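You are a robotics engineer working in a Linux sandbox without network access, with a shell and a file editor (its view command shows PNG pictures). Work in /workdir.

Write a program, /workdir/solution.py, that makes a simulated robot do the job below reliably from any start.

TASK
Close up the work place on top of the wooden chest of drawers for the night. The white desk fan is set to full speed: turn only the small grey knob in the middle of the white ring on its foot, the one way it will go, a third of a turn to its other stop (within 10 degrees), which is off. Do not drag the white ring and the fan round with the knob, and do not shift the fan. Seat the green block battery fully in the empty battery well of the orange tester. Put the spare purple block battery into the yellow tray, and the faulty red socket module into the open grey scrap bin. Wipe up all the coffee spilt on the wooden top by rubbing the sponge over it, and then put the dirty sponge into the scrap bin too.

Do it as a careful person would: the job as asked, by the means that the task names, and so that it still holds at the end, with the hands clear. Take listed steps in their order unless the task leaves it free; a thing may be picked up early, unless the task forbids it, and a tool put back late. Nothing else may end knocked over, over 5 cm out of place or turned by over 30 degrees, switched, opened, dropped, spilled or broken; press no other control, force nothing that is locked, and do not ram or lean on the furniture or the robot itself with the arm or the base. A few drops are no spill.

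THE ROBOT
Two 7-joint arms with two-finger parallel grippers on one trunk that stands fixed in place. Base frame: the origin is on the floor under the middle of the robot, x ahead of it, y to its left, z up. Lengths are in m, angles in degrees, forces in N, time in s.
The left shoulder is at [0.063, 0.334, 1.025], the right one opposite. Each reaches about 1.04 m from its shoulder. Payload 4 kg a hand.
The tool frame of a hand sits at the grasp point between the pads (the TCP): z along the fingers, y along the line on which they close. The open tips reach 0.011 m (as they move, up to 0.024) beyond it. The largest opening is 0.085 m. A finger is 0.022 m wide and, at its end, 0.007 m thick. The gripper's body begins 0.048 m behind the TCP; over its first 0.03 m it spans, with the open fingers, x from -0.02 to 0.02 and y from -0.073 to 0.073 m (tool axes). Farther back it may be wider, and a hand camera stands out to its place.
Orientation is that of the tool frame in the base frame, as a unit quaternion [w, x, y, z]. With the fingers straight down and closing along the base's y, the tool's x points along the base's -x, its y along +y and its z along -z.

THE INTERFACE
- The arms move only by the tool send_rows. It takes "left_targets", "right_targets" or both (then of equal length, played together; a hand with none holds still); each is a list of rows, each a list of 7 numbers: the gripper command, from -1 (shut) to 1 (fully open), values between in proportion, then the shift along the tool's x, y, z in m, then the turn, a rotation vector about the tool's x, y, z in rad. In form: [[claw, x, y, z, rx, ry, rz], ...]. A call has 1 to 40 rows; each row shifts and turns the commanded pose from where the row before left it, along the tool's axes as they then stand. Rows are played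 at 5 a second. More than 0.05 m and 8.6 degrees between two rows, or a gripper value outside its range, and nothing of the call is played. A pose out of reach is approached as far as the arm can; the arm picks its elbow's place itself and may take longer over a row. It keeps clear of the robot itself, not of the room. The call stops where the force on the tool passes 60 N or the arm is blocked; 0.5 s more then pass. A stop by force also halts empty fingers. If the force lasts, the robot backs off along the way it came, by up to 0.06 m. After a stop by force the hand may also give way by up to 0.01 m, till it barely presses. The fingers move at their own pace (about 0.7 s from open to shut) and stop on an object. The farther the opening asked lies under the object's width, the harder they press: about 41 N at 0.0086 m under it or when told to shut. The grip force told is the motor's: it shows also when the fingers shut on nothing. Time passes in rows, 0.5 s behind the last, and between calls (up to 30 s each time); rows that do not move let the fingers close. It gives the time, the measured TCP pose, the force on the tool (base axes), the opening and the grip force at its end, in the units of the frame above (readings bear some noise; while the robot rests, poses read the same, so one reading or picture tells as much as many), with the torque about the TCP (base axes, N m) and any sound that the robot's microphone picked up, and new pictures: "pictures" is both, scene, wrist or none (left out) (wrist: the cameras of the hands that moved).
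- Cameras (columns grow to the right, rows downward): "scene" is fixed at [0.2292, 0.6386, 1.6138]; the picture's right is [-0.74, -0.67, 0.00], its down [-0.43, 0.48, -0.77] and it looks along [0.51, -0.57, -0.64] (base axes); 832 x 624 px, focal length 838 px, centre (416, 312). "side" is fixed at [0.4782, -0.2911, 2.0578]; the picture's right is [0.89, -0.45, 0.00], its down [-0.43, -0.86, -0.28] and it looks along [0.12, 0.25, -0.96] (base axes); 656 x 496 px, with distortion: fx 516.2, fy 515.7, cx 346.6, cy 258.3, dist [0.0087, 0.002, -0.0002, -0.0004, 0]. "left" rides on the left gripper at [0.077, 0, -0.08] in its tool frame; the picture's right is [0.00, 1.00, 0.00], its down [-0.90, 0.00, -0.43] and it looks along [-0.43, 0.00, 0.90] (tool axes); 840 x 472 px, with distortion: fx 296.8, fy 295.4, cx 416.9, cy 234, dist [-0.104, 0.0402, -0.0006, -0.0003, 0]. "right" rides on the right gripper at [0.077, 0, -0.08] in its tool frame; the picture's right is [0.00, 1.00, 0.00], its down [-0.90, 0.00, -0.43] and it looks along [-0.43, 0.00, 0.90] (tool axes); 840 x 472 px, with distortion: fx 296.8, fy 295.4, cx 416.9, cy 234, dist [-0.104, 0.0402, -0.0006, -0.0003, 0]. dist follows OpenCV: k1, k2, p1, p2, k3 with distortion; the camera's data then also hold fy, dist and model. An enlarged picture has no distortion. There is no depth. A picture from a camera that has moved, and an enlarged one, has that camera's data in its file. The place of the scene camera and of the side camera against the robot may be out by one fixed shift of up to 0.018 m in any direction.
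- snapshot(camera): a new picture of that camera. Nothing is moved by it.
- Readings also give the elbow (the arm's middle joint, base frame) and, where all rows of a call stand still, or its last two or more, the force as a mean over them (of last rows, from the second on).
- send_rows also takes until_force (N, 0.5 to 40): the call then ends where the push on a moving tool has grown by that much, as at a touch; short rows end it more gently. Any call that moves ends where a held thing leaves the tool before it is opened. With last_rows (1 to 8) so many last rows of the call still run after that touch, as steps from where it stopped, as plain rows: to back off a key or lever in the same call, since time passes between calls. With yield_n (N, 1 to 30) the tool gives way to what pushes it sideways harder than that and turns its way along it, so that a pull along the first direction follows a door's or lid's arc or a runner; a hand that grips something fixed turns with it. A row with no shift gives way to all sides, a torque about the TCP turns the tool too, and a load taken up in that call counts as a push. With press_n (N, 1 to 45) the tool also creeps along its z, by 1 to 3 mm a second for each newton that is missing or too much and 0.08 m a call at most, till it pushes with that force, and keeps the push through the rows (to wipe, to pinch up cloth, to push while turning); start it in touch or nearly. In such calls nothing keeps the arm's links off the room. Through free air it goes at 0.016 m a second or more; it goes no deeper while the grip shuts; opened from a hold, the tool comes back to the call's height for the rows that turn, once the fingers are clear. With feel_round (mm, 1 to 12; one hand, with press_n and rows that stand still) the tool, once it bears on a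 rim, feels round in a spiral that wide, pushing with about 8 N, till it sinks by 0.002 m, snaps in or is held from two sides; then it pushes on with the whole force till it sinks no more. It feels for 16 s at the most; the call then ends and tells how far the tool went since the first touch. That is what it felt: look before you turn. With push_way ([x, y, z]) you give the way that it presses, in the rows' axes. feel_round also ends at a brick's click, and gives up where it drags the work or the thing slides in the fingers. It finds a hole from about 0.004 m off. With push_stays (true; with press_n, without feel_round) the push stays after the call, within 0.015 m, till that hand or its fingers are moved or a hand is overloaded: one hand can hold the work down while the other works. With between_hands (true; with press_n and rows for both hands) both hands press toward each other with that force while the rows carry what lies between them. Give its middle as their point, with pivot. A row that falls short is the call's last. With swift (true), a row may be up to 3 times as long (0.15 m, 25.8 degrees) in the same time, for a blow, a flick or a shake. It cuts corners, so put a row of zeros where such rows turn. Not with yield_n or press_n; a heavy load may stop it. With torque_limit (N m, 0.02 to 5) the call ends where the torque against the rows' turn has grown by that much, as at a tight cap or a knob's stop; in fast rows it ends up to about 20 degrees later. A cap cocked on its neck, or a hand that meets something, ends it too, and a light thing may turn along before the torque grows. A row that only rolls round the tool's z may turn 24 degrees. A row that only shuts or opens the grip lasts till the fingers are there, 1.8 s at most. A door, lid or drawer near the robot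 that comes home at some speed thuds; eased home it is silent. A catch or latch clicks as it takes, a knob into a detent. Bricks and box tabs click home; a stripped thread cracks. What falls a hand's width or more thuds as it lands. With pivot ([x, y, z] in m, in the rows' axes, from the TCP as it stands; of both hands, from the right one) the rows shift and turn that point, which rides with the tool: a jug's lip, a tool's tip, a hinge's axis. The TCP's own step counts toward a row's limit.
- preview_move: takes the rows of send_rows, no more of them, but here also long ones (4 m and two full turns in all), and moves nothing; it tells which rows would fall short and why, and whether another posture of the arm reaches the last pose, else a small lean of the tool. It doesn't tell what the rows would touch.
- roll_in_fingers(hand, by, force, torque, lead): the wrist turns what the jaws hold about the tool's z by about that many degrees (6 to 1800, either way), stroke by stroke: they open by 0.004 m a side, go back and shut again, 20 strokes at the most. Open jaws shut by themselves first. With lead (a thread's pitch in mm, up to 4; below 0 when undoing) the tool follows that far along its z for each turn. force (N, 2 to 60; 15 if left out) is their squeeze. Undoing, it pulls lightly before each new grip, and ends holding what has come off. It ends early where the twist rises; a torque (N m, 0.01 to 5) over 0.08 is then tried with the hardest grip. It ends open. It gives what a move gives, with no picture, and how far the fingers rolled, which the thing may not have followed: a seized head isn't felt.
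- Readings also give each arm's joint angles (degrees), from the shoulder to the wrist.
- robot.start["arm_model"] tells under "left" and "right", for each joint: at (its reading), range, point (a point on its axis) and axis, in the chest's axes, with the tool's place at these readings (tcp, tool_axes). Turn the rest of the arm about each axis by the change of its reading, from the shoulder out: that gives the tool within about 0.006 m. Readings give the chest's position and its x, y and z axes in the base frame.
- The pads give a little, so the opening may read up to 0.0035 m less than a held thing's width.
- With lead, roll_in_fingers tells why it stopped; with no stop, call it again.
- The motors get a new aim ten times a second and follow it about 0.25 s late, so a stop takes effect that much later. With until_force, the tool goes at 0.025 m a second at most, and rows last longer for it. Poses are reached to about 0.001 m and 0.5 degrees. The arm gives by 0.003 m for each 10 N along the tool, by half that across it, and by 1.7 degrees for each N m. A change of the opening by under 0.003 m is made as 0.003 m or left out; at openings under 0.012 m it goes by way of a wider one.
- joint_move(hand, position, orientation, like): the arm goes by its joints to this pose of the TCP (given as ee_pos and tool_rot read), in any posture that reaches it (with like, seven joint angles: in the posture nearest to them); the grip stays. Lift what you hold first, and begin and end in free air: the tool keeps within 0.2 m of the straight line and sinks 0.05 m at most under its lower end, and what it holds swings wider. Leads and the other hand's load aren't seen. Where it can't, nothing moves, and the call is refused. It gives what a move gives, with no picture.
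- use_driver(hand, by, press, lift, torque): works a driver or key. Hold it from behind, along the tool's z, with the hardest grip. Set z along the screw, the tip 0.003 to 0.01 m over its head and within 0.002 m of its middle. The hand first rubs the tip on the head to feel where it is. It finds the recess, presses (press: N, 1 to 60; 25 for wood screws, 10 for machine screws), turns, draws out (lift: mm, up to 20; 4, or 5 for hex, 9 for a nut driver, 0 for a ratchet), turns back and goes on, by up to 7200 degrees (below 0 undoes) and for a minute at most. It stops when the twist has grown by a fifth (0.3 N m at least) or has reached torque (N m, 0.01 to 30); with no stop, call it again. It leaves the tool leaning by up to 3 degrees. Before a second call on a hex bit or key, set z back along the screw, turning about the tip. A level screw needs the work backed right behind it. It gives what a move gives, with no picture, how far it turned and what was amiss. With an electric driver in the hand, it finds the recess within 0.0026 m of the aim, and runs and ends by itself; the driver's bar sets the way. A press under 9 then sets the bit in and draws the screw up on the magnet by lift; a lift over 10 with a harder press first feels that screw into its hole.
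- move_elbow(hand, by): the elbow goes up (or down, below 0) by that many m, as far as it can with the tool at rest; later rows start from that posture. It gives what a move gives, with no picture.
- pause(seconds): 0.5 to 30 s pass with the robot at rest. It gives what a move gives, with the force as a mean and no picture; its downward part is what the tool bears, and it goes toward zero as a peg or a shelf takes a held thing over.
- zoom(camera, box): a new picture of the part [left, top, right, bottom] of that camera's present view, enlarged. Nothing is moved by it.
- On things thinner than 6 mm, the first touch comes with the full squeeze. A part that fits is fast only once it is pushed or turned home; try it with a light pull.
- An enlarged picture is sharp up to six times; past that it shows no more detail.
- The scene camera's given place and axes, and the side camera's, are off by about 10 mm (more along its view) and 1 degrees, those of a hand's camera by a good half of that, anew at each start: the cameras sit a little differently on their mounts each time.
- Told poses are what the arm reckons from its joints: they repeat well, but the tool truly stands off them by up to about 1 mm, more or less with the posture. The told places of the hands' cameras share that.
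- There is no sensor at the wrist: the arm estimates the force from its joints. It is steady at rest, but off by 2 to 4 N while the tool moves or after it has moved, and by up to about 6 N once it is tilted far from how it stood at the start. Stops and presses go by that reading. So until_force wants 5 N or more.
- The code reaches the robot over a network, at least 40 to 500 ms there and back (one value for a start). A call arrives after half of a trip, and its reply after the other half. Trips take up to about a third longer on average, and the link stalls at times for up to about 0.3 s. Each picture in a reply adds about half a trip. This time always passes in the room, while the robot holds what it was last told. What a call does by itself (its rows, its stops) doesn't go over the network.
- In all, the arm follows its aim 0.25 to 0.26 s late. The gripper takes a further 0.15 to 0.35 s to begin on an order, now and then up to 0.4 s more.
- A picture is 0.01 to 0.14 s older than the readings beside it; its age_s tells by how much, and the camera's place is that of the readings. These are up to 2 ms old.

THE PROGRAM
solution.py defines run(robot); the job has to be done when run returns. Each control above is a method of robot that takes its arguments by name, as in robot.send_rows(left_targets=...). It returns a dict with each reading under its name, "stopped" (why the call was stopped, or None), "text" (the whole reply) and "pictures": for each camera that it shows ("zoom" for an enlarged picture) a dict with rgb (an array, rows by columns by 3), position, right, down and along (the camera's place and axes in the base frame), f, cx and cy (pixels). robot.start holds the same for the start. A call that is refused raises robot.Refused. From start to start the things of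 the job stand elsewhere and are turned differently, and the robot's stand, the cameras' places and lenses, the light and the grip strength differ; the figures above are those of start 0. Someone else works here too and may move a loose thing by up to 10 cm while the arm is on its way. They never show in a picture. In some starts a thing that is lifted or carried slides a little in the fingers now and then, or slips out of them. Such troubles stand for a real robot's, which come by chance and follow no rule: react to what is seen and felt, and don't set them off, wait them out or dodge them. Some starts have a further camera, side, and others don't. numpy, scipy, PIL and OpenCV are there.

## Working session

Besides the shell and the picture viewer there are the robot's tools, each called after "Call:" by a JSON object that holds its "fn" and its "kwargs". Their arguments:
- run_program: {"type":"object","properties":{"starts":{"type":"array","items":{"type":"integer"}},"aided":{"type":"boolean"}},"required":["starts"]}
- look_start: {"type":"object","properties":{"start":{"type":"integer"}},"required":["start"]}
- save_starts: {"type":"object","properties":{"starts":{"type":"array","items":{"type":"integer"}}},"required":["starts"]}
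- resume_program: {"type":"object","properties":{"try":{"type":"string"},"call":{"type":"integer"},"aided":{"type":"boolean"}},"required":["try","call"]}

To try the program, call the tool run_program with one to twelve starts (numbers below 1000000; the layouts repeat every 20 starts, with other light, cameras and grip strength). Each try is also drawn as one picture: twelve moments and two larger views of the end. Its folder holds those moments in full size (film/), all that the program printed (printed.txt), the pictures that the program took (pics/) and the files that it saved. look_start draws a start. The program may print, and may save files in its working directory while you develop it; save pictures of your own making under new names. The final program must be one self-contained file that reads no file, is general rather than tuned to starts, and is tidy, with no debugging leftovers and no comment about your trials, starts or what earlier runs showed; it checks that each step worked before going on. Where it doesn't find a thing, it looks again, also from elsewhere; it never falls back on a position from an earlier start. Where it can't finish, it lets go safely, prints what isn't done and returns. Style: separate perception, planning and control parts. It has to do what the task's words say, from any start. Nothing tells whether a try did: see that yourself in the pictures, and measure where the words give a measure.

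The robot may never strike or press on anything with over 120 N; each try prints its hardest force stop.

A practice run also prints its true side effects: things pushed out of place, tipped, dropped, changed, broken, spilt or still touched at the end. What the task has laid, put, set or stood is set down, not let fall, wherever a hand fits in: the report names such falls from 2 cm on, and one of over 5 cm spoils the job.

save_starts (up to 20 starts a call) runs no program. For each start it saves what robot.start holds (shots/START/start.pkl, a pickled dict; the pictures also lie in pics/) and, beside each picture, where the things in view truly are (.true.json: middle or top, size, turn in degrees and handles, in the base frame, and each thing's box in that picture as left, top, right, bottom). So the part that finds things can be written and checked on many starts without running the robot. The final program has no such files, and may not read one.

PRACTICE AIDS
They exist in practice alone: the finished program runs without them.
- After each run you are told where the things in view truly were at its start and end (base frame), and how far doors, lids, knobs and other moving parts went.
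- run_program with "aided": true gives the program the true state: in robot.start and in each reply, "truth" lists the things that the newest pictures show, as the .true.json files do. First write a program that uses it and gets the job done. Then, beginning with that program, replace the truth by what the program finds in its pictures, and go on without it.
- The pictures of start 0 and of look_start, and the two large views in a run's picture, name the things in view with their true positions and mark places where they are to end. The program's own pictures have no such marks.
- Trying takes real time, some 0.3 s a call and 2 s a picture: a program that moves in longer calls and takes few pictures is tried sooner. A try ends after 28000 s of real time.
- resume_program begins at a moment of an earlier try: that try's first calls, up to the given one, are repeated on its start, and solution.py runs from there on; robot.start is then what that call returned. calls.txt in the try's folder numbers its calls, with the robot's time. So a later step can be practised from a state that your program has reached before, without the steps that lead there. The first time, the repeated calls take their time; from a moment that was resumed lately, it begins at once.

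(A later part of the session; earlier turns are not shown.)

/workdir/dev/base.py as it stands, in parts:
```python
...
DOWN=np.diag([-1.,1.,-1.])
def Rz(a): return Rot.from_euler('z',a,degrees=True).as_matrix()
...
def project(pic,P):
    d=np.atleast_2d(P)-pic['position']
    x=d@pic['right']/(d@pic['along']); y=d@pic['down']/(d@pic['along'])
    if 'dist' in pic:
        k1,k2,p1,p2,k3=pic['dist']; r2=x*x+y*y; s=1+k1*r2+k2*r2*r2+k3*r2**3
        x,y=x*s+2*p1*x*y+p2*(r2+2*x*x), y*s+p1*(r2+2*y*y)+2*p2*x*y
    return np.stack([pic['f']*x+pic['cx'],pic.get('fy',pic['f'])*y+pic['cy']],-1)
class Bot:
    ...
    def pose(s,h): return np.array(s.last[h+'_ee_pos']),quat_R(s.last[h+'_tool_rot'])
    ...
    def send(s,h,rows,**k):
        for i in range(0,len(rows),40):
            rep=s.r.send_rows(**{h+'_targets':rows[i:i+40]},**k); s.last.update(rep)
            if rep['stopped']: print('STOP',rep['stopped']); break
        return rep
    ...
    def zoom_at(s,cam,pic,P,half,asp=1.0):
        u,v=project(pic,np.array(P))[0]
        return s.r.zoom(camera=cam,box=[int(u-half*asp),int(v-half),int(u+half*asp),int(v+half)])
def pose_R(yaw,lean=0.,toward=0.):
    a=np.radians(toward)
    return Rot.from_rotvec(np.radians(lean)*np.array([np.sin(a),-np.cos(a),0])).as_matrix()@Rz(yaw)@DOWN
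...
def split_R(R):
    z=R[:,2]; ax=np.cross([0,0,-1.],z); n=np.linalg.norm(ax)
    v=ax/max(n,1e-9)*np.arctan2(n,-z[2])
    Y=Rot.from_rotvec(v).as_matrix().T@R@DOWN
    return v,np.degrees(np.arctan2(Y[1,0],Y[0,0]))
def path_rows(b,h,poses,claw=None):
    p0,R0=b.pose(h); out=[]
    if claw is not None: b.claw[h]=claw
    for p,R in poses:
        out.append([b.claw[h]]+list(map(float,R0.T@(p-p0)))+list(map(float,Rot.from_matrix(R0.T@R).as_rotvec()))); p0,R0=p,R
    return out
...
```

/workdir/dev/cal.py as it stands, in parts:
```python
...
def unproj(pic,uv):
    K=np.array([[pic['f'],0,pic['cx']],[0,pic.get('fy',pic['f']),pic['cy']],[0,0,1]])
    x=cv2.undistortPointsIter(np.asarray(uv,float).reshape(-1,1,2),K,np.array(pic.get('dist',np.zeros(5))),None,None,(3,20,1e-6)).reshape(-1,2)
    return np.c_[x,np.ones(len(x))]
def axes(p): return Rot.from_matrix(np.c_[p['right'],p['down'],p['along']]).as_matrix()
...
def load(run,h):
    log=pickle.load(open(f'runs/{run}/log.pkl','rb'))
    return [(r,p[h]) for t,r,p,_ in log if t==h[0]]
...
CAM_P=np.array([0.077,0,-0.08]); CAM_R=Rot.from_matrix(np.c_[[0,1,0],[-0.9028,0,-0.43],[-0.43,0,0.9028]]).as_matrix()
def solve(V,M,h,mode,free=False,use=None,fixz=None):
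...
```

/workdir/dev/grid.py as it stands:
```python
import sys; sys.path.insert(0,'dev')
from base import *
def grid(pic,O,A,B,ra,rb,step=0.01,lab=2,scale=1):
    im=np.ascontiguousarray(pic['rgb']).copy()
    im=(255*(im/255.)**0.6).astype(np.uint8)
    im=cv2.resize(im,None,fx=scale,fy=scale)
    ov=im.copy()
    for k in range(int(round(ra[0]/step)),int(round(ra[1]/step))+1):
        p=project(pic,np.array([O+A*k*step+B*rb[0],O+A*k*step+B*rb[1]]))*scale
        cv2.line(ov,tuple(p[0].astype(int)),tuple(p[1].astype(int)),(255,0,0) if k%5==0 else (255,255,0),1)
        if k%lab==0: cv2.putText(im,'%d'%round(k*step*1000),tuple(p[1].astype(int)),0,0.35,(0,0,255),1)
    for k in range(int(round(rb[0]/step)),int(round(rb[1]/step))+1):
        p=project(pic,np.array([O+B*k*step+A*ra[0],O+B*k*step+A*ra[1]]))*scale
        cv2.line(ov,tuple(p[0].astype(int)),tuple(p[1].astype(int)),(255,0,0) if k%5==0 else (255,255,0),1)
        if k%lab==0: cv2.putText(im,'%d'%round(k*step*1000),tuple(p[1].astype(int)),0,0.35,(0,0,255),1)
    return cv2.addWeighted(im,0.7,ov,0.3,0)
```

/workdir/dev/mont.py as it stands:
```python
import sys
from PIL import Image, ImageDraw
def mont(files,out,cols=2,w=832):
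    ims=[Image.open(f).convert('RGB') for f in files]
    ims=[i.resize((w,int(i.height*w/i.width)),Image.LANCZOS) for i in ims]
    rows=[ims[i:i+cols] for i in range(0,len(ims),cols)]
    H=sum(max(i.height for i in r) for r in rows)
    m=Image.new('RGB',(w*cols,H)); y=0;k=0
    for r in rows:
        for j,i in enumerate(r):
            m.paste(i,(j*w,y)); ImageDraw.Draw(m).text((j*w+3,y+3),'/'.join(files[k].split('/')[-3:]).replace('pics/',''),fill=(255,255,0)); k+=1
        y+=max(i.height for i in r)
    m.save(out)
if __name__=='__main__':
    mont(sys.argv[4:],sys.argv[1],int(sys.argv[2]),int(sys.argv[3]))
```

View /workdir/view/m.png

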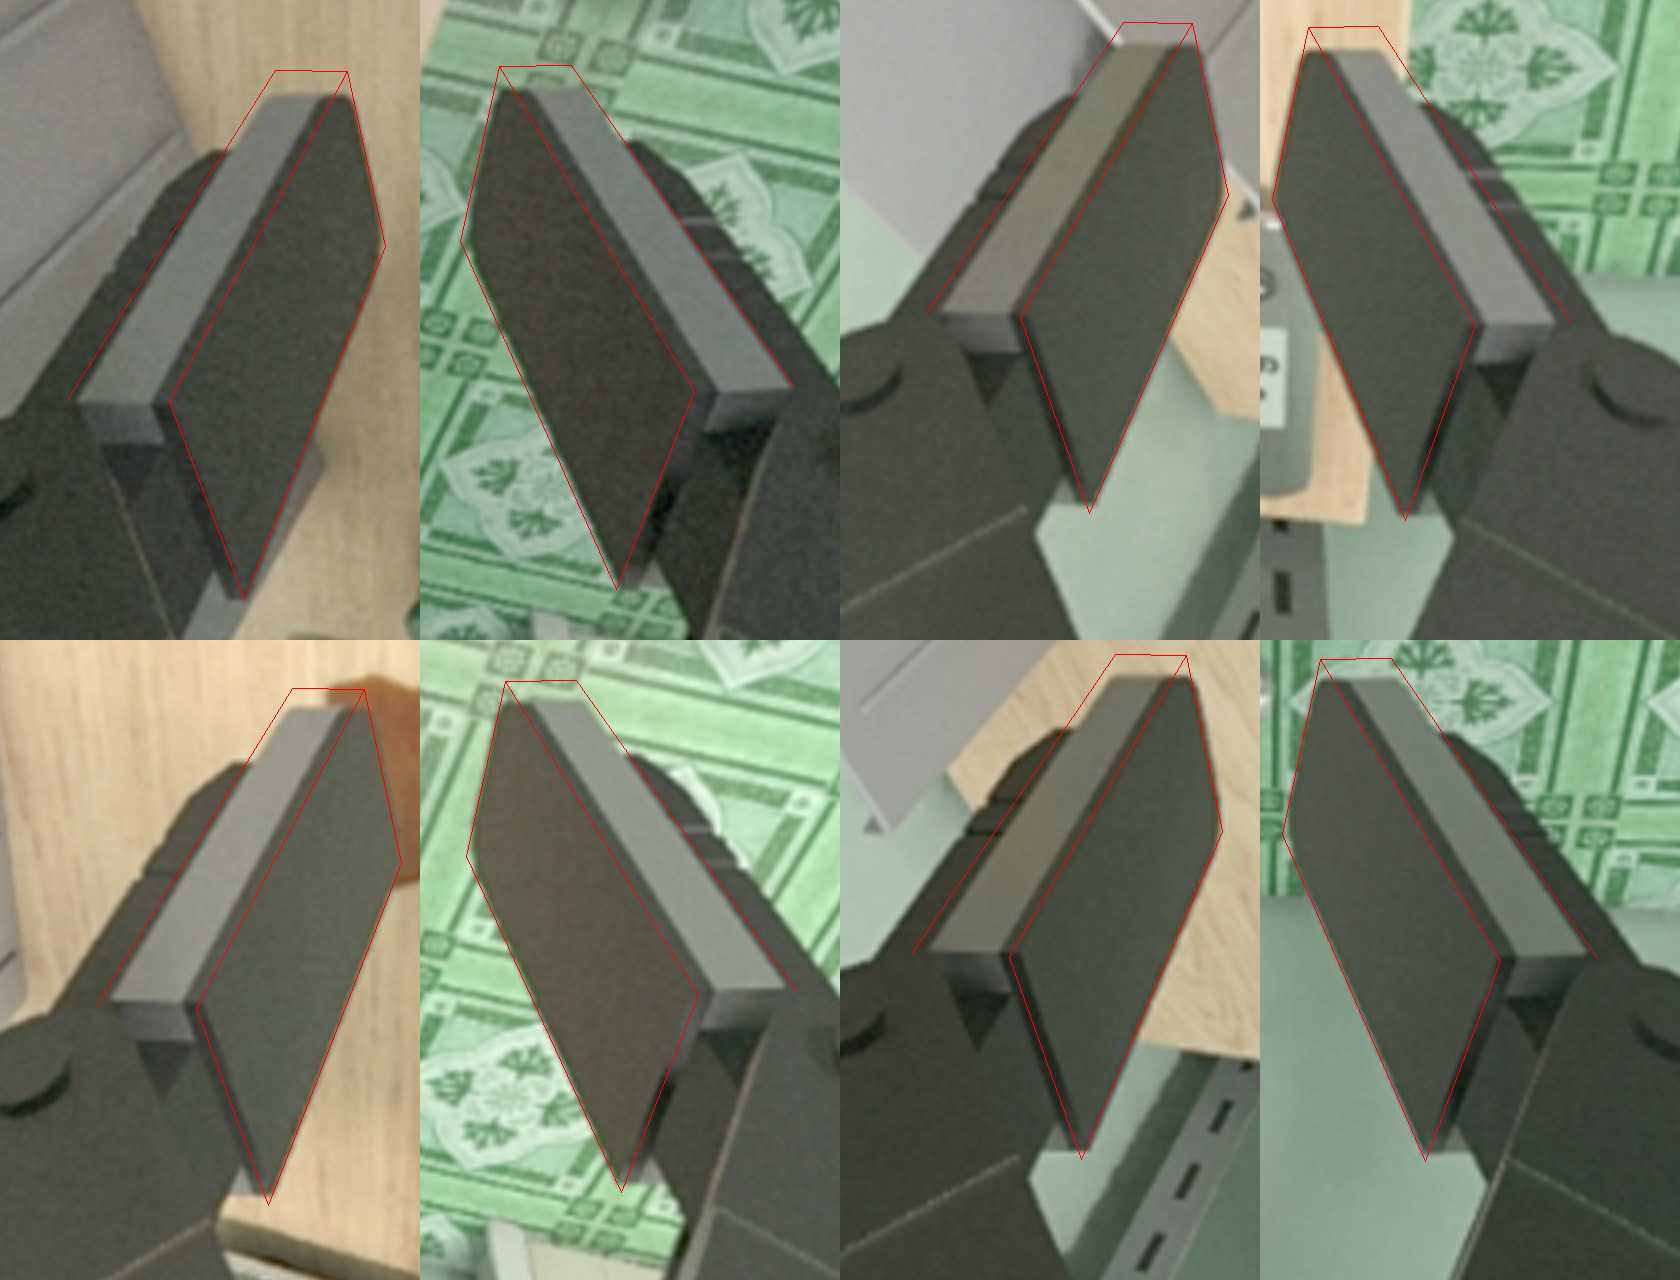

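```bash
cd /workdir; cat > dev/g4.py <<'E'
from cal import *
def fix(r,p,h,t,rot):
    p=dict(p); C=axes(p); RT=C@CAM_R.T
    p['position']=np.array(r[h+'_ee_pos'])+RT@(CAM_P+np.array(t)/1000); C=C@Rot.from_rotvec(np.radians(rot)).as_matrix()
    p.update(right=C[:,0],down=C[:,1],along=C[:,2]); return p
if __name__=='__main__':
    log=pickle.load(open('runs/005_start0/log.pkl','rb'))
    L={t:(r,p) for t,r,p,_ in log}
    K=np.array([0.697,-0.413,0.84]); f=Rz(-15)@[1,0,0]
    ims=[]
    r,p=L['fanzoom']; p=fix(r,p['zoom'],'left',[-1.57,0.65,-4.39],[-0.36,-0.37,-0.21])
    ims.append(grid(p,K,f,np.array([0,0,1.]),(-0.1,0.2),(0,0.4),scale=2)[:,400:1280])
    r,p=L['knobzoom']; p=fix(r,p['zoom'],'left',[-1.57,0.65,-4.39],[-0.36,-0.37,-0.21])
    ims.append(grid(p,K,f,np.array([0,0,1.]),(-0.04,0.04),(0,0.08),step=0.005,scale=2)[:,460:1220])
    Image.fromarray(np.hstack(ims)).save('view/m.png')
E
python3 dev/g4.py
```

```text
(no output)
```

View /workdir/view/m.png

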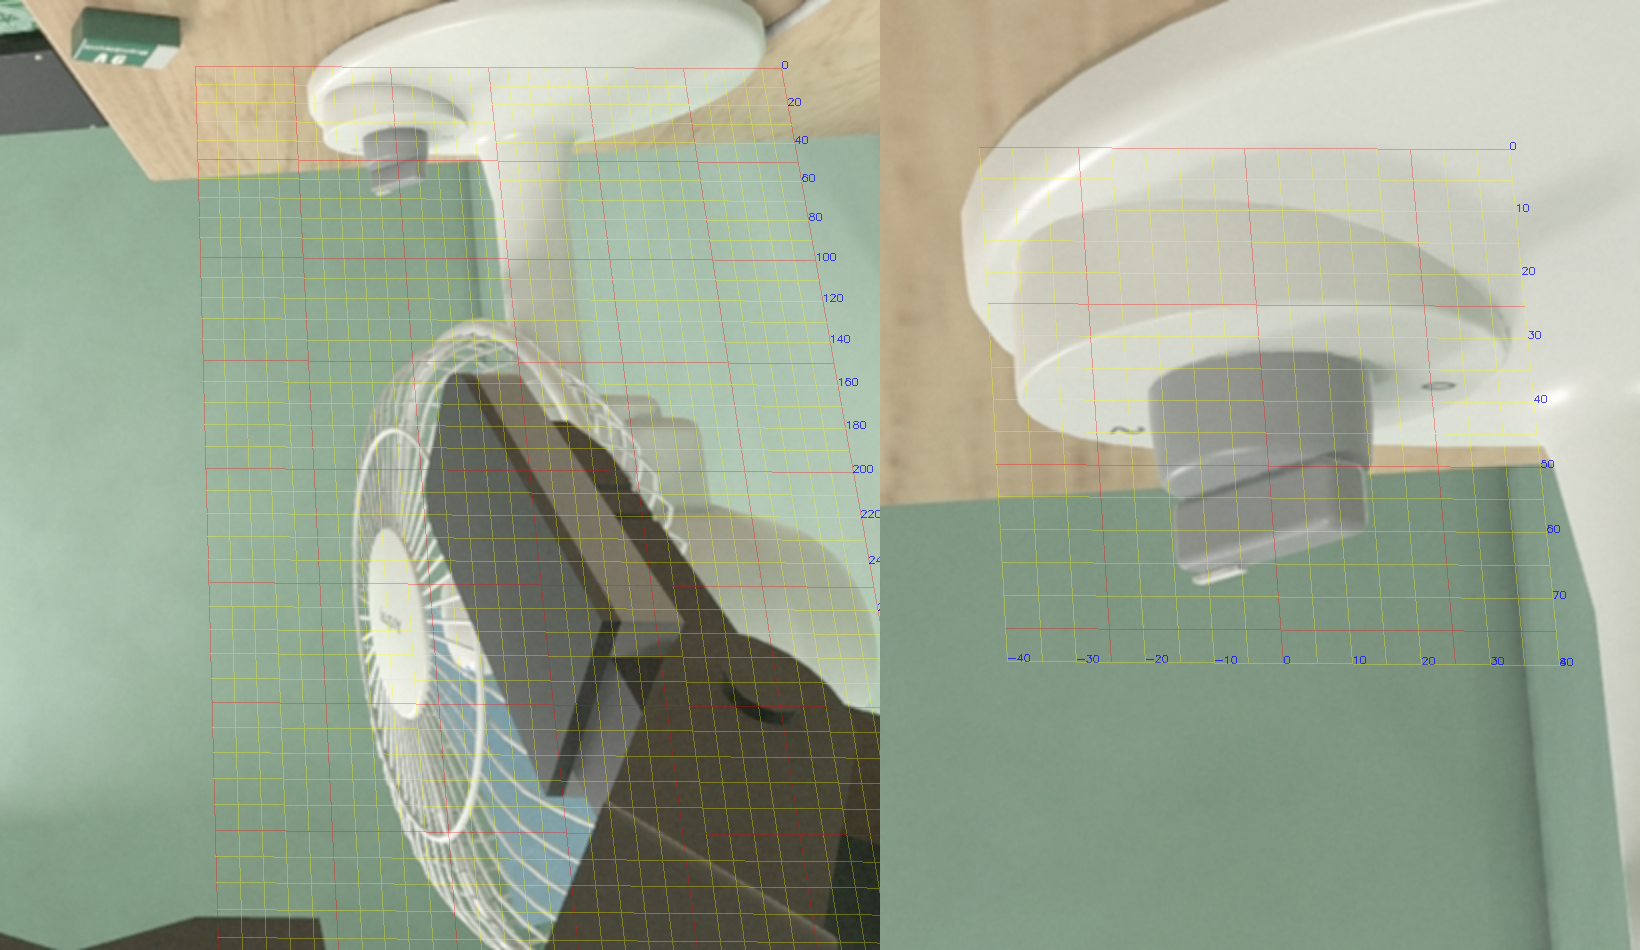

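```bash
cd /workdir; cat > dev/g5.py <<'E'
from cal import *
import json
np.set_printoptions(suppress=True,precision=4)
def ld(n,run='002_start0'):
    p=json.load(open(f'runs/{run}/pics/{n}.json')); p={k:(np.array(v) if isinstance(v,list) else v) for k,v in p.items()}
    p['rgb']=np.array(Image.open(f'runs/{run}/pics/{n}.png').convert('RGB'))
    C=axes(p); p['position']=p['position']+C@CAM_R.T@np.array([-1.11,-2,1.04])/1000; C=C@Rot.from_rotvec(np.radians([-0.03,0.31,0.2])).as_matrix()
    p.update(right=C[:,0],down=C[:,1],along=C[:,2]); return p
a,b=ld('007_zoom'),ld('010_zoom')
k=840/832
def tri(ua,ub):
    ua=(np.array(ua)-[832,624])*k; ub=(np.array(ub)-[832,1094])*k
    A=0;B=0;L=[]
    for p,u in((a,ua),(b,ub)):
        d=axes(p)@unproj(p,[u])[0]; d/=np.linalg.norm(d); M=np.eye(3)-np.outer(d,d); A=A+M;B=B+M@p['position'];L.append((M,p['position']))
    X=np.linalg.solve(A,B); return X,round(np.linalg.norm(L[0][0]@(X-L[0][1]))*2000,2)
print('rim',tri((1154,742),(1413,1275)),tri((1362,742),(1412,1446)),tri((1351,1046),(1095,1450)),tri((1163,1046),(1073,1279)))
print('panel corner',tri((1370,1056),(1085,1468)))
print('floor corner near +y',tri((1321,783),(1368,1409)),'far',tri((1318,1000),(1135,1410)))
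print('clip',tri((1469,770),(1398,1540)),tri((1458,955),(1220,1545)))
# zoom vs wide consistency
for zn,wn in (('007_zoom','006_right'),('010_zoom','009_right')):
    z,w=ld(zn),ld(wn); H,W=z['rgb'].shape[:2]
    uv=np.stack(np.meshgrid(np.arange(W),np.arange(H)),-1).reshape(-1,2)
    q=project(w,z['position']+unproj(z,uv)@axes(z).T).reshape(H,W,2).astype(np.float32)
    im=cv2.remap(w['rgb'],q[...,0],q[...,1],cv2.INTER_CUBIC)
    g=lambda i:cv2.GaussianBlur(cv2.cvtColor(i,cv2.COLOR_RGB2GRAY).astype(np.float32),(0,0),4)
    Wm=cv2.findTransformECC(g(z['rgb']),g(im),np.eye(2,3,dtype=np.float32),cv2.MOTION_TRANSLATION,(3,100,1e-6))
    print(zn,z['f']/w['f'],Wm[0],Wm[1][:,2]/(z['f']/w['f']),z['cx'],z['cy'])
o=[]
for p in(a,b):
    xs=np.arange(0.64,0.73,0.0001); ys=np.arange(-0.15,-0.06,0.0001)
    o.append(grid(p,np.array([0.68,-0.115,0.868]),np.array([1.,0,0]),np.array([0,1.,0]),(-0.04,0.04),(-0.03,0.05),step=0.005,scale=1.0))
Image.fromarray(np.hstack(o)).save('view/m.png')
E
python3 dev/g5.py
```

```text
rim (array([ 0.6554, -0.1292,  0.8751]), np.float64(0.2)) (array([ 0.6554, -0.0995,  0.8751]), np.float64(0.14)) (array([ 0.7072, -0.0993,  0.875 ]), np.float64(0.22)) (array([ 0.707 , -0.1292,  0.8753]), np.float64(0.19))
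panel corner (array([ 0.7091, -0.0962,  0.8752]), np.float64(0.01))
floor corner near +y (array([ 0.6626, -0.1051,  0.8729]), np.float64(0.39)) far (array([ 0.7009, -0.1046,  0.8713]), np.float64(0.4))
clip (array([ 0.6577, -0.0846,  0.8801]), np.float64(0.16)) (array([ 0.6871, -0.0844,  0.8807]), np.float64(0.14))
007_zoom 4.692385444743936 0.993923526635577 [-0.5518 -0.1681] 428.7 213.3
010_zoom 3.880727762803234 0.9836603502278896 [0.294  0.3382] 554.1 292.9
```

```bash
cd /workdir; cat >> dev/base.py <<'E'
def go(b,h,p,yaw,lean=0,toward=0,step=0.04,claw=None,**k):
    s=1 if h=='right' else -1
    p=np.array(p,float); p0,R0=b.pose(h); v0,y0=split_R(R0); R=pose_R(yaw,lean,toward); v1,_=split_R(R)
    if not hasattr(b,'yaw'): b.yaw={}
    ref=b.yaw.get(h,np.degrees(np.arctan2(p0[1]+0.33*s,p0[0]-0.06))+180+s*b.last[h+'_joint angles'][6])
    y0=ref+(y0-ref+180)%360-180; y1=yaw; b.yaw[h]=yaw
    n=int(max(1,np.ceil(np.linalg.norm(p-p0)/step),np.ceil((abs(y1-y0)+np.degrees(np.linalg.norm(v1-v0)))/8.3)))
    poses=[(p0+(p-p0)*t,Rot.from_rotvec(v0+(v1-v0)*t).as_matrix()@Rz(y0+(y1-y0)*t)@DOWN) for t in np.arange(1,n+1)/n]
    rep=b.send(h,path_rows(b,h,poses,claw),**k); return tell(b,h,rep,p,R)
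LOG=open('log.txt','w')
def tell(b,h,rep,p=None,R=None):
    t,Q=b.pose(h)
    print(h[0],rep['clock'],t,np.round(rep[h+'_joint angles']).astype(int),'' if p is None else (np.round((t-p)*1000,1),round(float(np.degrees(Rot.from_matrix(Q.T@R).magnitude())),2)),rep[h+'_wrist_force'],rep[h+'_wrist_torque'],rep[h+'_gripper_width'],rep[h+'_grip_force'],rep['stopped'] or '',[l for l in rep['text'].split('\n') if 'sound' in l or 'heard' in l or ':' not in l] or '',file=LOG,flush=True)
    return rep
def say(*a): print(*a,file=LOG,flush=True)
def claw_of(w): return float(np.clip(w/0.04265-1,-1,1))
def grip(b,h,w,n=1,**k):
    b.claw[h]=claw_of(w); return tell(b,h,b.send(h,[[b.claw[h],0,0,0,0,0,0]]*n,**k))
def thing(rep,name,k=0): 
    t=[t for t in rep['truth'] if t['name']==name]
    return t[k] if len(t)>k else None
E
cat > dev/e4.py <<'E'
def run(robot):
    b=Bot(robot); S=robot.start; h='right'
    K=np.array(thing(S,'desk fan speed dial')['centre']); K[2]=0.894
    def at(y,back=0): return K-(0.012+back)*pose_R(y,50,y)[:,2]
    go(b,'left',[0.40,0.36,1.2],90)
    go(b,h,[0.42,-0.36,1.15],300)
    go(b,h,at(315,0.10),315,50,315,claw=claw_of(0.05),pictures='wrist')
    for k in range(2):
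        go(b,h,at(315,0.03),315,50,315)
        r=go(b,h,at(315),315,50,315,step=0.01,pictures='both')
        b.zoom_at('scene',S['pictures']['scene'],K,60)
        grip(b,h,0.030)
        for y0,y1 in ((315,335),(335,355),(355,370 if k else 375)):
            r=b.send(h,path_rows(b,h,[(at(y),pose_R(y,50,y)) for y in np.linspace(y0,y1,6)[1:]])); tell(b,h,r,at(y1),pose_R(y1,50,y1)); b.yaw[h]=y1
            say(thing(r,'desk fan speed dial')['now'],thing(r,'desk fan'))
        r=grip(b,h,0.05,pictures='both'); say(thing(r,'desk fan speed dial')['now'],thing(r,'desk fan'))
        r=go(b,h,at(y1,0.05),y1,50,y1,step=0.02)
        r=b.send(h,path_rows(b,h,[(at(y,0.05),pose_R(y,50,y)) for y in np.linspace(y1,315,10)[1:]])); tell(b,h,r); b.yaw[h]=315
    go(b,h,at(315,0.10),315,50,315)
    go(b,h,[0.5,-0.3,1.05],300)
    r=robot.move_elbow(hand=h,by=0.3); b.last.update(r); tell(b,h,r)
    B=np.array(thing(S,'block battery')['centre']); 
    yaw=152
    B[2]=0.84+0.010+0.0239
    go(b,h,B+[0,0,0.06],yaw,claw=claw_of(0.045),pictures='wrist')
    go(b,h,B,yaw,step=0.015)
    grip(b,h,0.018)
    r=go(b,h,B+[0,0,0.08],yaw,step=0.02,pictures='wrist'); b.zoom_at(h,r['pictures'][h],B+[0,0,0.06],70)
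    say(thing(r,'block battery'))
E
cat dev/base.py dev/e4.py > solution.py
```

```text
(no output)
```

Call:
{"fn": "run_program", "kwargs": {"starts": [0], "aided": true}}

```text
start 0: the program ran to its end; ended at 58 s after 31 calls; force stops 0; side effects: block battery is still touched; sponge was laid on the spill, not wiped over it; picture: runs/006_start0/film.png
truly, at the start (base frame, m): desk fan speed dial middle [0.697, -0.413, 0.887], turned to 120.0 degrees (shut 0.0, open 120.0); block battery middle [0.578, -0.325, 0.848], turned 152.0 degrees; battery well top [0.681, -0.115, 0.86], turned 180.0 degrees; block battery middle [0.761, -0.237, 0.848], turned 14.0 degrees; parts tray middle [0.84, -0.07, 0.848], turned -90.0 degrees; socket module middle [0.596, 0.055, 0.849], turned -31.0 degrees; scrap bin middle [0.868, 0.187, 0.902], turned -162.0 degrees; sponge middle [0.671, 0.314, 0.856]; tester switch middle [0.624, -0.074, 0.881], slid to 0.0 (shut 0.0, open 0.016)
truly, at the end (base frame, m): desk fan speed dial middle [0.697, -0.412, 0.887], turned to 0.0 degrees (shut 0.0, open 120.0); block battery middle [0.578, -0.325, 0.929], turned 152.0 degrees; battery well top [0.681, -0.115, 0.86], turned 180.0 degrees; block battery middle [0.761, -0.237, 0.848], turned 14.0 degrees; parts tray middle [0.84, -0.07, 0.848], turned -90.0 degrees; socket module middle [0.596, 0.055, 0.849], turned -31.0 degrees; scrap bin middle [0.868, 0.187, 0.902], turned -162.0 degrees; sponge middle [0.671, 0.314, 0.856]; desk fan middle [0.764, -0.431, 1.039], turned -106.0 degrees; desk fan vanes middle [0.724, -0.42, 1.105], turned to 199378.6 degrees (shut 0.0, open 180.0); continuity tester middle [0.65, -0.09, 0.861], turned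 180.0 degrees; tester switch middle [0.624, -0.074, 0.881], slid to 0.0 (shut 0.0, open 0.016); top right drawer unit drawer middle [0.697, -0.294, 0.675], slid to 0.0 (shut 0.0, open 0.353); desk fan cord middle [0.917, -0.278, 0.864]; box screw middle [0.834, -0.069, 0.844], turned -161.0 degrees; brass terminal screw middle [0.608, 0.042, 0.858], turned to 0.0 degrees (shut 0.0, open 720.0)
truly, parts that move: desk fan speed dial turns from 0 (shut) to 120 (open) degrees: 120 at the start, 0 to 120 on the way, 0 at the end; tester switch slides from 0 (shut) to 16 (open) mm: 0 at the start, 0 to 0 on the way, 0 at the end; kitchen scale tare button slides from 0 (shut) to 2 (open) mm: -0 at the start, -0 to -0 on the way, -0 at the end; desk fan vanes turns from 0 (shut) to 180 (open) degrees: 120948 at the start, 120948 to 199379 on the way, 199379 at the end; top right drawer unit drawer slides from 0 (shut) to 353 (open) mm: 0 at the start, 0 to 0 on the way, 0 at the end; brass terminal screw turns from 0 (shut) to 720 (open) degrees: 0 at the start, 0 to 0 on the way, 0 at the end
```

```bash
cd /workdir; R=$(ls -d runs/* | tail -1); cat $R/log.txt; ls $R/pics/*.png | xargs -n1 basename | tr '\n' ' '
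```

```text
l 2.8 [0.4    0.3605 1.1997] [ 14   4  22  74  -2 102  98] (array([ 0. ,  0.5, -0.3]), 0.3) [-0.3, -0.9, 0.2] [0.13, 0.1, 0.07] 0.0853 0.0  
r 10.8 [ 0.4206 -0.3596  1.1486] [-17   7 -14  80   2  93 123] (array([ 0.6,  0.4, -1.4]), 0.36) [-1.1, -1.0, -2.6] [-0.03, -0.2, -0.1] 0.0853 0.0  
r 13.2 [ 0.6362 -0.3521  0.9662] [ 26  30   9 105  68  42  64] (array([-0.1,  0.2,  0.2]), 0.45) [1.2, 0.4, -2.0] [-0.5, -0.18, -0.34] 0.0505 0.1  
r 14.2 [ 0.6736 -0.3909  0.9209] [ 21  38  12 102  74  35  60] (array([-0.6, -0.7, -0.1]), 0.35) [0.8, -1.5, -2.1] [-0.32, -0.19, -0.17] 0.0505 0.0  
r 15.4 [ 0.6912 -0.406   0.9018] [ 20  41  14 101  78  32  56] (array([0.7, 0.5, 0.1]), 0.46) [0.7, 0.6, -0.4] [-0.37, -0.04, -0.4] 0.0505 0.1  
r 17.1 [ 0.6902 -0.4069  0.9025] [ 20  41  14 101  78  32  56]  [-1.3, 0.0, -1.2] [-0.51, -0.16, -0.44] 0.0315 20.3  
r 18.7 [ 0.6887 -0.4096  0.9024] [  8  36   7 112 125  21  32] (array([ 0. , -0.5,  0.7]), 0.41) [-3.0, -2.1, 0.5] [-0.41, -0.05, -0.25] 0.0312 20.2  
98.3 {'name': 'desk fan', 'centre': [0.765, -0.432, 1.039], 'size': [0.268, 0.22, 0.399], 'yaw': -105.0, 'tilt': 0, 'foot_top_z': [0.84, 1.239], 'handles': [[0.76, -0.43, 0.977]]}
r 20.3 [ 0.688  -0.4125  0.9024] [-21  36 -18 115 165  21  23] (array([ 0.2, -0.3,  0.7]), 0.32) [-1.6, -2.8, 1.5] [-0.55, -0.24, -0.42] 0.0312 19.8  
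78.4 {'name': 'desk fan', 'centre': [0.765, -0.432, 1.039], 'size': [0.268, 0.22, 0.399], 'yaw': -105.0, 'tilt': 0, 'foot_top_z': [0.84, 1.239], 'handles': [[0.76, -0.43, 0.977]]}
r 22.1 [ 0.6884 -0.4159  0.9025] [-50  46 -45 109 176   7  45] (array([ 0.3, -0.5,  0.8]), 0.2) [-0.6, -0.6, 3.7] [-0.65, 0.08, -0.57] 0.0312 19.9  ['heard: click']
57.7 {'name': 'desk fan', 'centre': [0.765, -0.432, 1.039], 'size': [0.268, 0.22, 0.399], 'yaw': -105.0, 'tilt': 0, 'foot_top_z': [0.84, 1.239], 'handles': [[0.76, -0.43, 0.977]]}
r 23.9 [ 0.6884 -0.4159  0.9025] [-50  46 -45 109 176   7  46]  [1.7, 2.2, -0.5] [-0.51, 0.07, -0.54] 0.05 0.1  
60.1 {'name': 'desk fan', 'centre': [0.765, -0.432, 1.039], 'size': [0.268, 0.22, 0.399], 'yaw': -105.0, 'tilt': 0, 'foot_top_z': [0.84, 1.239], 'handles': [[0.76, -0.43, 0.977]]}
r 25.3 [ 0.6516 -0.4227  0.9314] [-58  42 -52 113 162   5  60] (array([ 0.5,  2.6, -2.5]), 0.22) [0.0, 0.8, 0.4] [-0.22, -0.05, -0.64] 0.05 0.0  
r 27.7 [ 0.6633 -0.3799  0.9343] [ -3  38 -27 103  88  57  56]  [1.9, -0.8, -1.3] [-0.27, 0.03, -0.34] 0.05 0.0  
r 28.5 [ 0.6741 -0.3898  0.9209] [ -4  41 -26 102  90  56  54] (array([-0.1,  0.4, -0.1]), 0.37) [1.2, 1.7, -1.4] [-0.36, 0.02, -0.41] 0.05 0.1  
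r 29.9 [ 0.691 -0.407  0.901] [ -5  44 -25  99  92  54  55] (array([ 0.5, -0.5, -0.7]), 0.48) [0.6, 1.1, -1.5] [-0.47, -0.07, -0.38] 0.05 0.1  
r 31.7 [ 0.6906 -0.407   0.9012] [ -5  44 -25  99  92  54  55]  [0.6, 1.4, -1.2] [-0.52, 0.0, -0.43] 0.0312 19.9  
r 34.1 [ 0.6884 -0.4093  0.9013] [-16  39 -27 111 117  39  50] (array([-0.3, -0.2, -0.4]), 0.29) [-0.3, 0.7, -1.6] [-0.45, -0.13, -0.24] 0.0312 19.7  
40.4 {'name': 'desk fan', 'centre': [0.765, -0.432, 1.039], 'size': [0.268, 0.22, 0.399], 'yaw': -105.0, 'tilt': 0, 'foot_top_z': [0.84, 1.239], 'handles': [[0.76, -0.43, 0.977]]}
r 35.6 [ 0.6879 -0.4126  0.9017] [-33  40 -35 114 145  24  49] (array([ 0.1, -0.4, -0. ]), 0.31) [0.3, -0.8, -6.6] [-0.46, 0.05, -0.45] 0.0312 19.6  
20.2 {'name': 'desk fan', 'centre': [0.765, -0.431, 1.039], 'size': [0.268, 0.22, 0.399], 'yaw': -105.0, 'tilt': 0, 'foot_top_z': [0.84, 1.239], 'handles': [[0.76, -0.43, 0.977]]}
r 37.2 [ 0.6877 -0.4139  0.9019] [-48  46 -46 111 159  13  57] (array([-0.2,  0.7,  0.2]), 0.1) [1.4, -1.0, -5.0] [-0.24, 0.35, -0.23] 0.0312 19.1  
5.0 {'name': 'desk fan', 'centre': [0.764, -0.431, 1.04], 'size': [0.268, 0.22, 0.399], 'yaw': -106.0, 'tilt': 0, 'foot_top_z': [0.84, 1.239], 'handles': [[0.76, -0.43, 0.978]]}
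r 40.4 [ 0.6875 -0.414   0.9008] [-48  46 -45 111 159  13  57]  [1.5, 0.3, 0.2] [-0.26, 0.15, -0.32] 0.0495 0.0  ['heard: click']
0.0 {'name': 'desk fan', 'centre': [0.764, -0.431, 1.039], 'size': [0.268, 0.22, 0.399], 'yaw': -106.0, 'tilt': 0, 'foot_top_z': [0.84, 1.239], 'handles': [[0.76, -0.43, 0.977]]}
r 41.7 [ 0.6504 -0.4201  0.9353] [-55  40 -51 116 152  10  64] (array([0.2, 1.1, 1.4]), 0.02) [1.4, 1.1, -1.8] [-0.25, -0.22, -0.29] 0.0495 0.1  
r 44.2 [ 0.6631 -0.3803  0.9334] [ -9  42 -37 103  92  64  54]  [0.3, 0.8, -0.8] [-0.35, -0.26, -0.31] 0.0495 0.1  
r 45.2 [ 0.6365 -0.3522  0.9663] [ -7  37 -39 104  86  66  56] (array([0.2, 0.1, 0.3]), 0.35) [1.0, 0.2, -2.2] [-0.48, -0.14, -0.41] 0.0495 0.1  
r 47.4 [ 0.5007 -0.3004  1.0515] [-33  30 -62  82  26  84  92] (array([ 0.7, -0.4,  1.5]), 0.41) [-1.0, 0.7, -0.5] [-0.06, -0.21, -0.07] 0.0495 0.0  
r 49.2 [ 0.5005 -0.3002  1.051 ] [-19  22 -34  82  13  80 105]  [-0.9, 0.3, -0.4] [0.05, -0.06, -0.02] 0.0495 0.1  
r 53.4 [ 0.5781 -0.3246  0.9331] [  2  34   3  81  -2  65 -27] (array([ 0.1,  0.4, -0.8]), 0.27) [-0.3, 0.9, 0.7] [-0.15, -0.03, -0.13] 0.0447 0.0  
r 54.9 [ 0.5775 -0.3257  0.8742] [  2  38   3  86  -2  56 -27] (array([-0.5, -0.7,  0.3]), 0.12) [-1.0, -0.2, 0.1] [-0.07, -0.23, -0.19] 0.0447 0.1  
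r 56.1 [ 0.5777 -0.3255  0.8743] [  2  38   3  86  -2  56 -27]  [-1.6, -0.4, -0.2] [-0.03, -0.3, -0.2] 0.026 32.1  
r 57.5 [ 0.5781 -0.3248  0.9541] [  2  32   3  79  -2  68 -27] (array([0.1, 0.2, 0.2]), 0.21) [-1.1, 0.2, -1.3] [0.03, -0.3, -0.06] 0.026 31.9  
{'name': 'block battery', 'centre': [0.578, -0.325, 0.928], 'size': [0.048, 0.026, 0.017], 'yaw': 152.0, 'tilt': 0, 'foot_top_z': [0.92, 0.937]}
000_left.png 000_right.png 000_scene.png 000_side.png 004_right.png 006_right.png 006_scene.png 007_zoom.png 013_right.png 013_scene.png 017_right.png 017_scene.png 018_zoom.png 024_right.png 024_scene.png 031_right.png 035_right.png 036_zoom.png 
```

```bash
cd /workdir; P=runs/006_start0/pics; python3 dev/mont.py view/m.png 3 560 $P/004_right.png $P/006_right.png $P/013_right.png $P/007_zoom.png $P/024_scene.png $P/018_zoom.png $P/031_right.png $P/035_right.png $P/036_zoom.png
```

```text
(no output)
```

View /workdir/view/m.png

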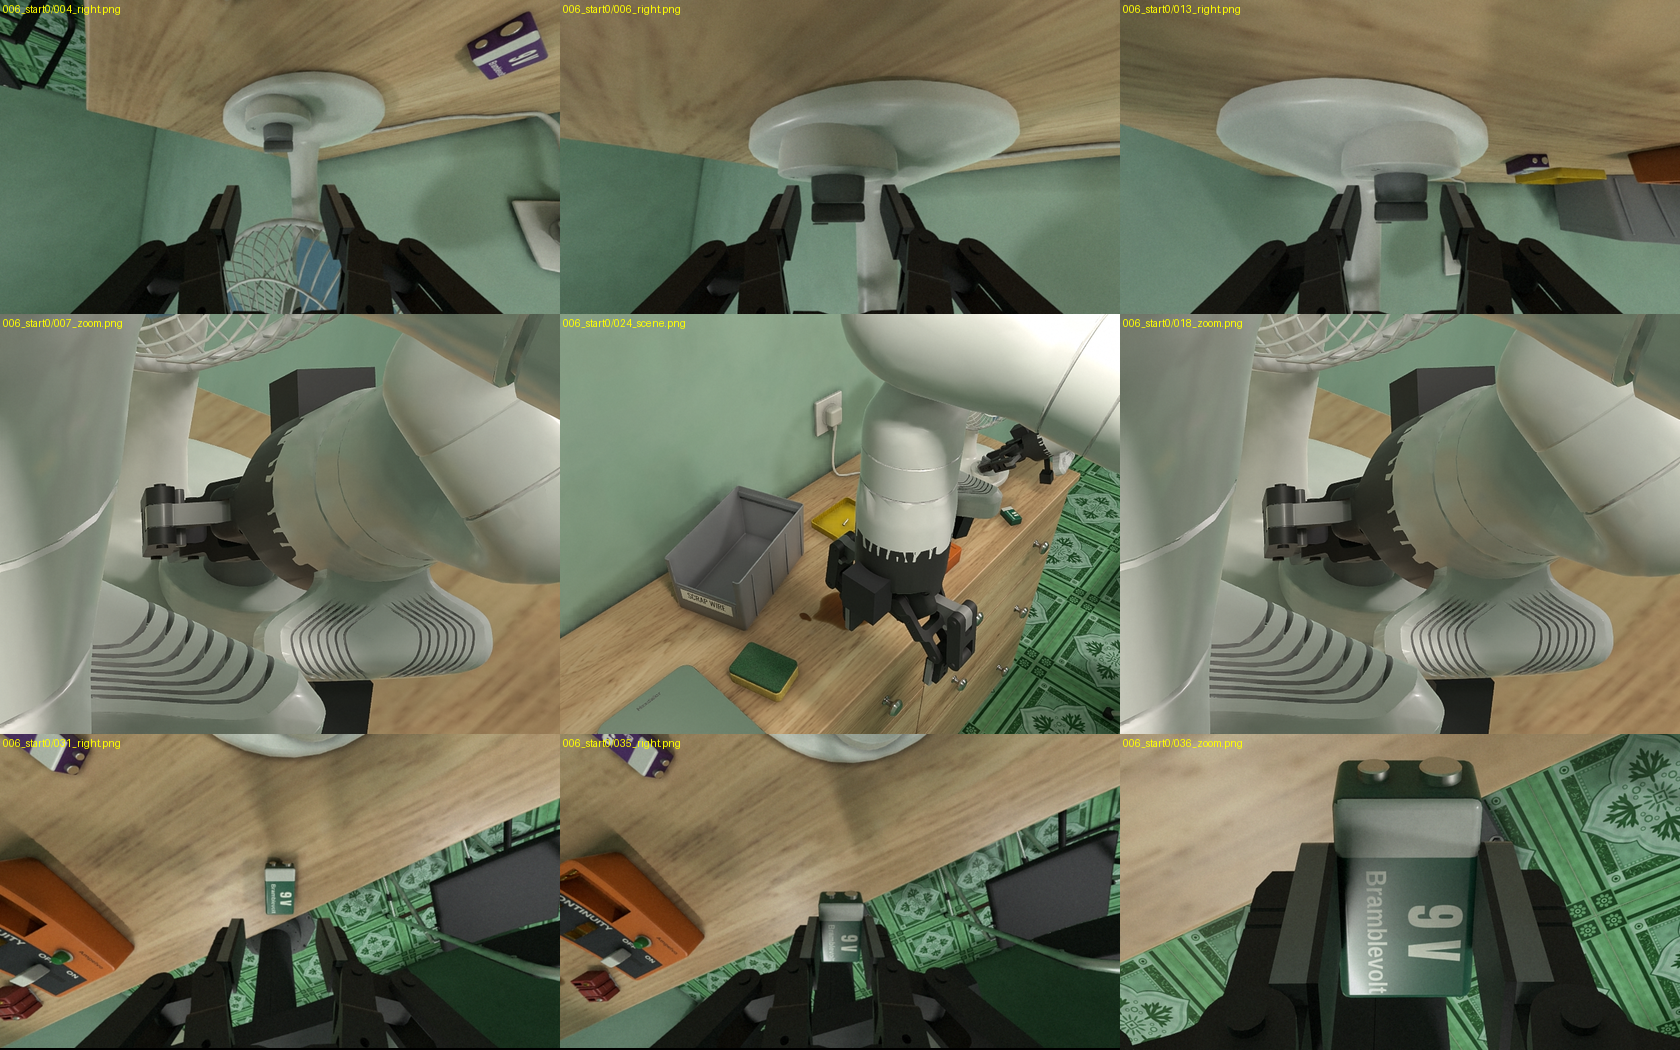

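```bash
cd /workdir; tail -3 runs/006_start0/calls.txt; cat > dev/e5.py <<'E'
def run(robot):
    b=Bot(robot); S=robot.start; h='right'
    if 'right_ee_pos' not in S: b.last.update(robot.pause(seconds=0.5))
    b.claw[h]=claw_of(0.018)
    W=np.array([0.6805,-0.115,0.875+0.0239])
    r=go(b,h,W+[0,0,0.04],180,pictures='wrist')
    r=go(b,h,W+[0,0,0.014],180,step=0.01,pictures='wrist'); say(thing(r,'block battery'))
    b.zoom_at(h,r['pictures'][h],W-[0,0,0.015],80)
    r=go(b,h,W+[0,0,0.001],180,step=0.003,until_force=6); say(thing(r,'block battery'))
    r=grip(b,h,0.031,pictures='wrist'); say(thing(r,'block battery'))
    r=go(b,h,W+[0,0,0.03],180,step=0.01,pictures='wrist'); say(thing(r,'block battery'))
    b.zoom_at(h,r['pictures'][h],W-[0,0,0.025],60)
    grip(b,h,0.0)
    r=go(b,h,W+[0,0,0.008],180,step=0.01)
    r=go(b,h,W+[0,0,-0.008],180,step=0.002,until_force=12); say(thing(r,'block battery'))
    r=go(b,h,W+[0,0,0.06],180,step=0.02,claw=1,pictures='wrist'); say(thing(r,'block battery'))
    go(b,h,[0.40,-0.36,1.15],180)
    h='left'
    M=np.array([0.596,0.055,0.843+0.024])
    go(b,h,M+[0,0,0.1],149,claw=claw_of(0.045),pictures='wrist')
    go(b,h,M,149,step=0.02); grip(b,h,0.012)
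    go(b,h,M+[0,0,0.17],149)
    r=go(b,h,[0.85,0.2,1.0],180,35,-10,pictures='wrist')
    r=go(b,h,[0.86,0.19,0.95],198,35,10,step=0.02,pictures='both'); say(thing(r,'socket module'))
    r=grip(b,h,0.04,n=3,pictures='wrist'); say(thing(r,'socket module'))
    r=go(b,h,[0.80,0.2,1.03],180,35,-10)
    P=np.array([0.671,0.314,0.84+0.012+0.019])
    r=go(b,h,P+[0,0,0.1],195.6,claw=1,pictures='wrist')
    go(b,h,P,195.6,step=0.02); r=grip(b,h,0.045,pictures='both'); say(thing(r,'sponge'))
    r=go(b,h,P+[0,0,0.05],195.6,step=0.02,pictures='both'); say(thing(r,'sponge'))
E
cat dev/base.py dev/e5.py > solution.py
```

```text
29 56.1 s send_rows
30 57.5 s send_rows
31 57.6 s zoom
```

Call:
{"fn": "resume_program", "kwargs": {"try": "006_start0", "call": 30, "aided": true}}

```text
start 0: the program ran to its end; ended at 96 s after 24 calls; force stops 0; side effects: sponge is still touched; red module was dropped, not set down; sponge was laid on the spill, not wiped over it; socket module was let fall 7 cm into its place; picture: runs/007_start0/film.png
truly, at the start (base frame, m): desk fan speed dial middle [0.697, -0.413, 0.887], turned to 120.0 degrees (shut 0.0, open 120.0); block battery middle [0.578, -0.325, 0.848], turned 152.0 degrees; battery well top [0.681, -0.115, 0.86], turned 180.0 degrees; block battery middle [0.761, -0.237, 0.848], turned 14.0 degrees; parts tray middle [0.84, -0.07, 0.848], turned -90.0 degrees; socket module middle [0.596, 0.055, 0.849], turned -31.0 degrees; scrap bin middle [0.868, 0.187, 0.902], turned -162.0 degrees; sponge middle [0.671, 0.314, 0.856]; tester switch middle [0.624, -0.074, 0.881], slid to 0.0 (shut 0.0, open 0.016)
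truly, at the end (base frame, m): desk fan speed dial middle [0.697, -0.412, 0.887], turned to 0.0 degrees (shut 0.0, open 120.0); block battery middle [0.681, -0.115, 0.868], turned -179.0 degrees; battery well top [0.681, -0.115, 0.86], turned 180.0 degrees; block battery middle [0.761, -0.237, 0.848], turned 14.0 degrees; parts tray middle [0.84, -0.07, 0.848], turned -90.0 degrees; socket module middle [0.899, 0.189, 0.855], turned 73.0 degrees; scrap bin middle [0.868, 0.187, 0.902], turned -162.0 degrees; sponge middle [0.672, 0.314, 0.897]; kitchen scale tare button middle [0.584, 0.415, 0.859], slid to -0.0 (shut 0.0, open 0.002); kitchen scale middle [0.67, 0.47, 0.849], turned -90.0 degrees; top left drawer unit drawer middle [0.698, 0.294, 0.675], slid to 0.0 (shut 0.0, open 0.353); desk fan vanes middle [0.724, -0.42, 1.105], turned to 199378.6 degrees (shut 0.0, open 180.0); tester switch middle [0.624, -0.074, 0.881], slid to 0.0 (shut 0.0, open 0.016); continuity tester middle [0.65, -0.09, 0.861], turned 180.0 degrees; desk fan middle [0.764, -0.431, 1.039], turned -106.0 degrees
truly, parts that move: desk fan speed dial turns from 0 (shut) to 120 (open) degrees: 120 at the start, 0 to 120 on the way, 0 at the end; tester switch slides from 0 (shut) to 16 (open) mm: 0 at the start, 0 to 0 on the way, 0 at the end; kitchen scale tare button slides from 0 (shut) to 2 (open) mm: -0 at the start, -0 to -0 on the way, -0 at the end; desk fan vanes turns from 0 (shut) to 180 (open) degrees: 120948 at the start, 120948 to 199379 on the way, 199379 at the end; top right drawer unit drawer slides from 0 (shut) to 353 (open) mm: 0 at the start, 0 to 0 on the way, 0 at the end; brass terminal screw turns from 0 (shut) to 720 (open) degrees: 0 at the start, 0 to 0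 on the way, 0 at the end; silver terminal screw turns from 0 (shut) to 720 (open) degrees: 0 at the start, 0 to 0 on the way, 0 at the end; top left drawer unit drawer slides from 0 (shut) to 353 (open) mm: 0 at the start, 0 to 0 on the way, 0 at the end
STOP stopped in row 9 (right hand): the force on the tool changed by as much as was asked; the commanded pose now lies on the row's line, as far along as the tool got
```

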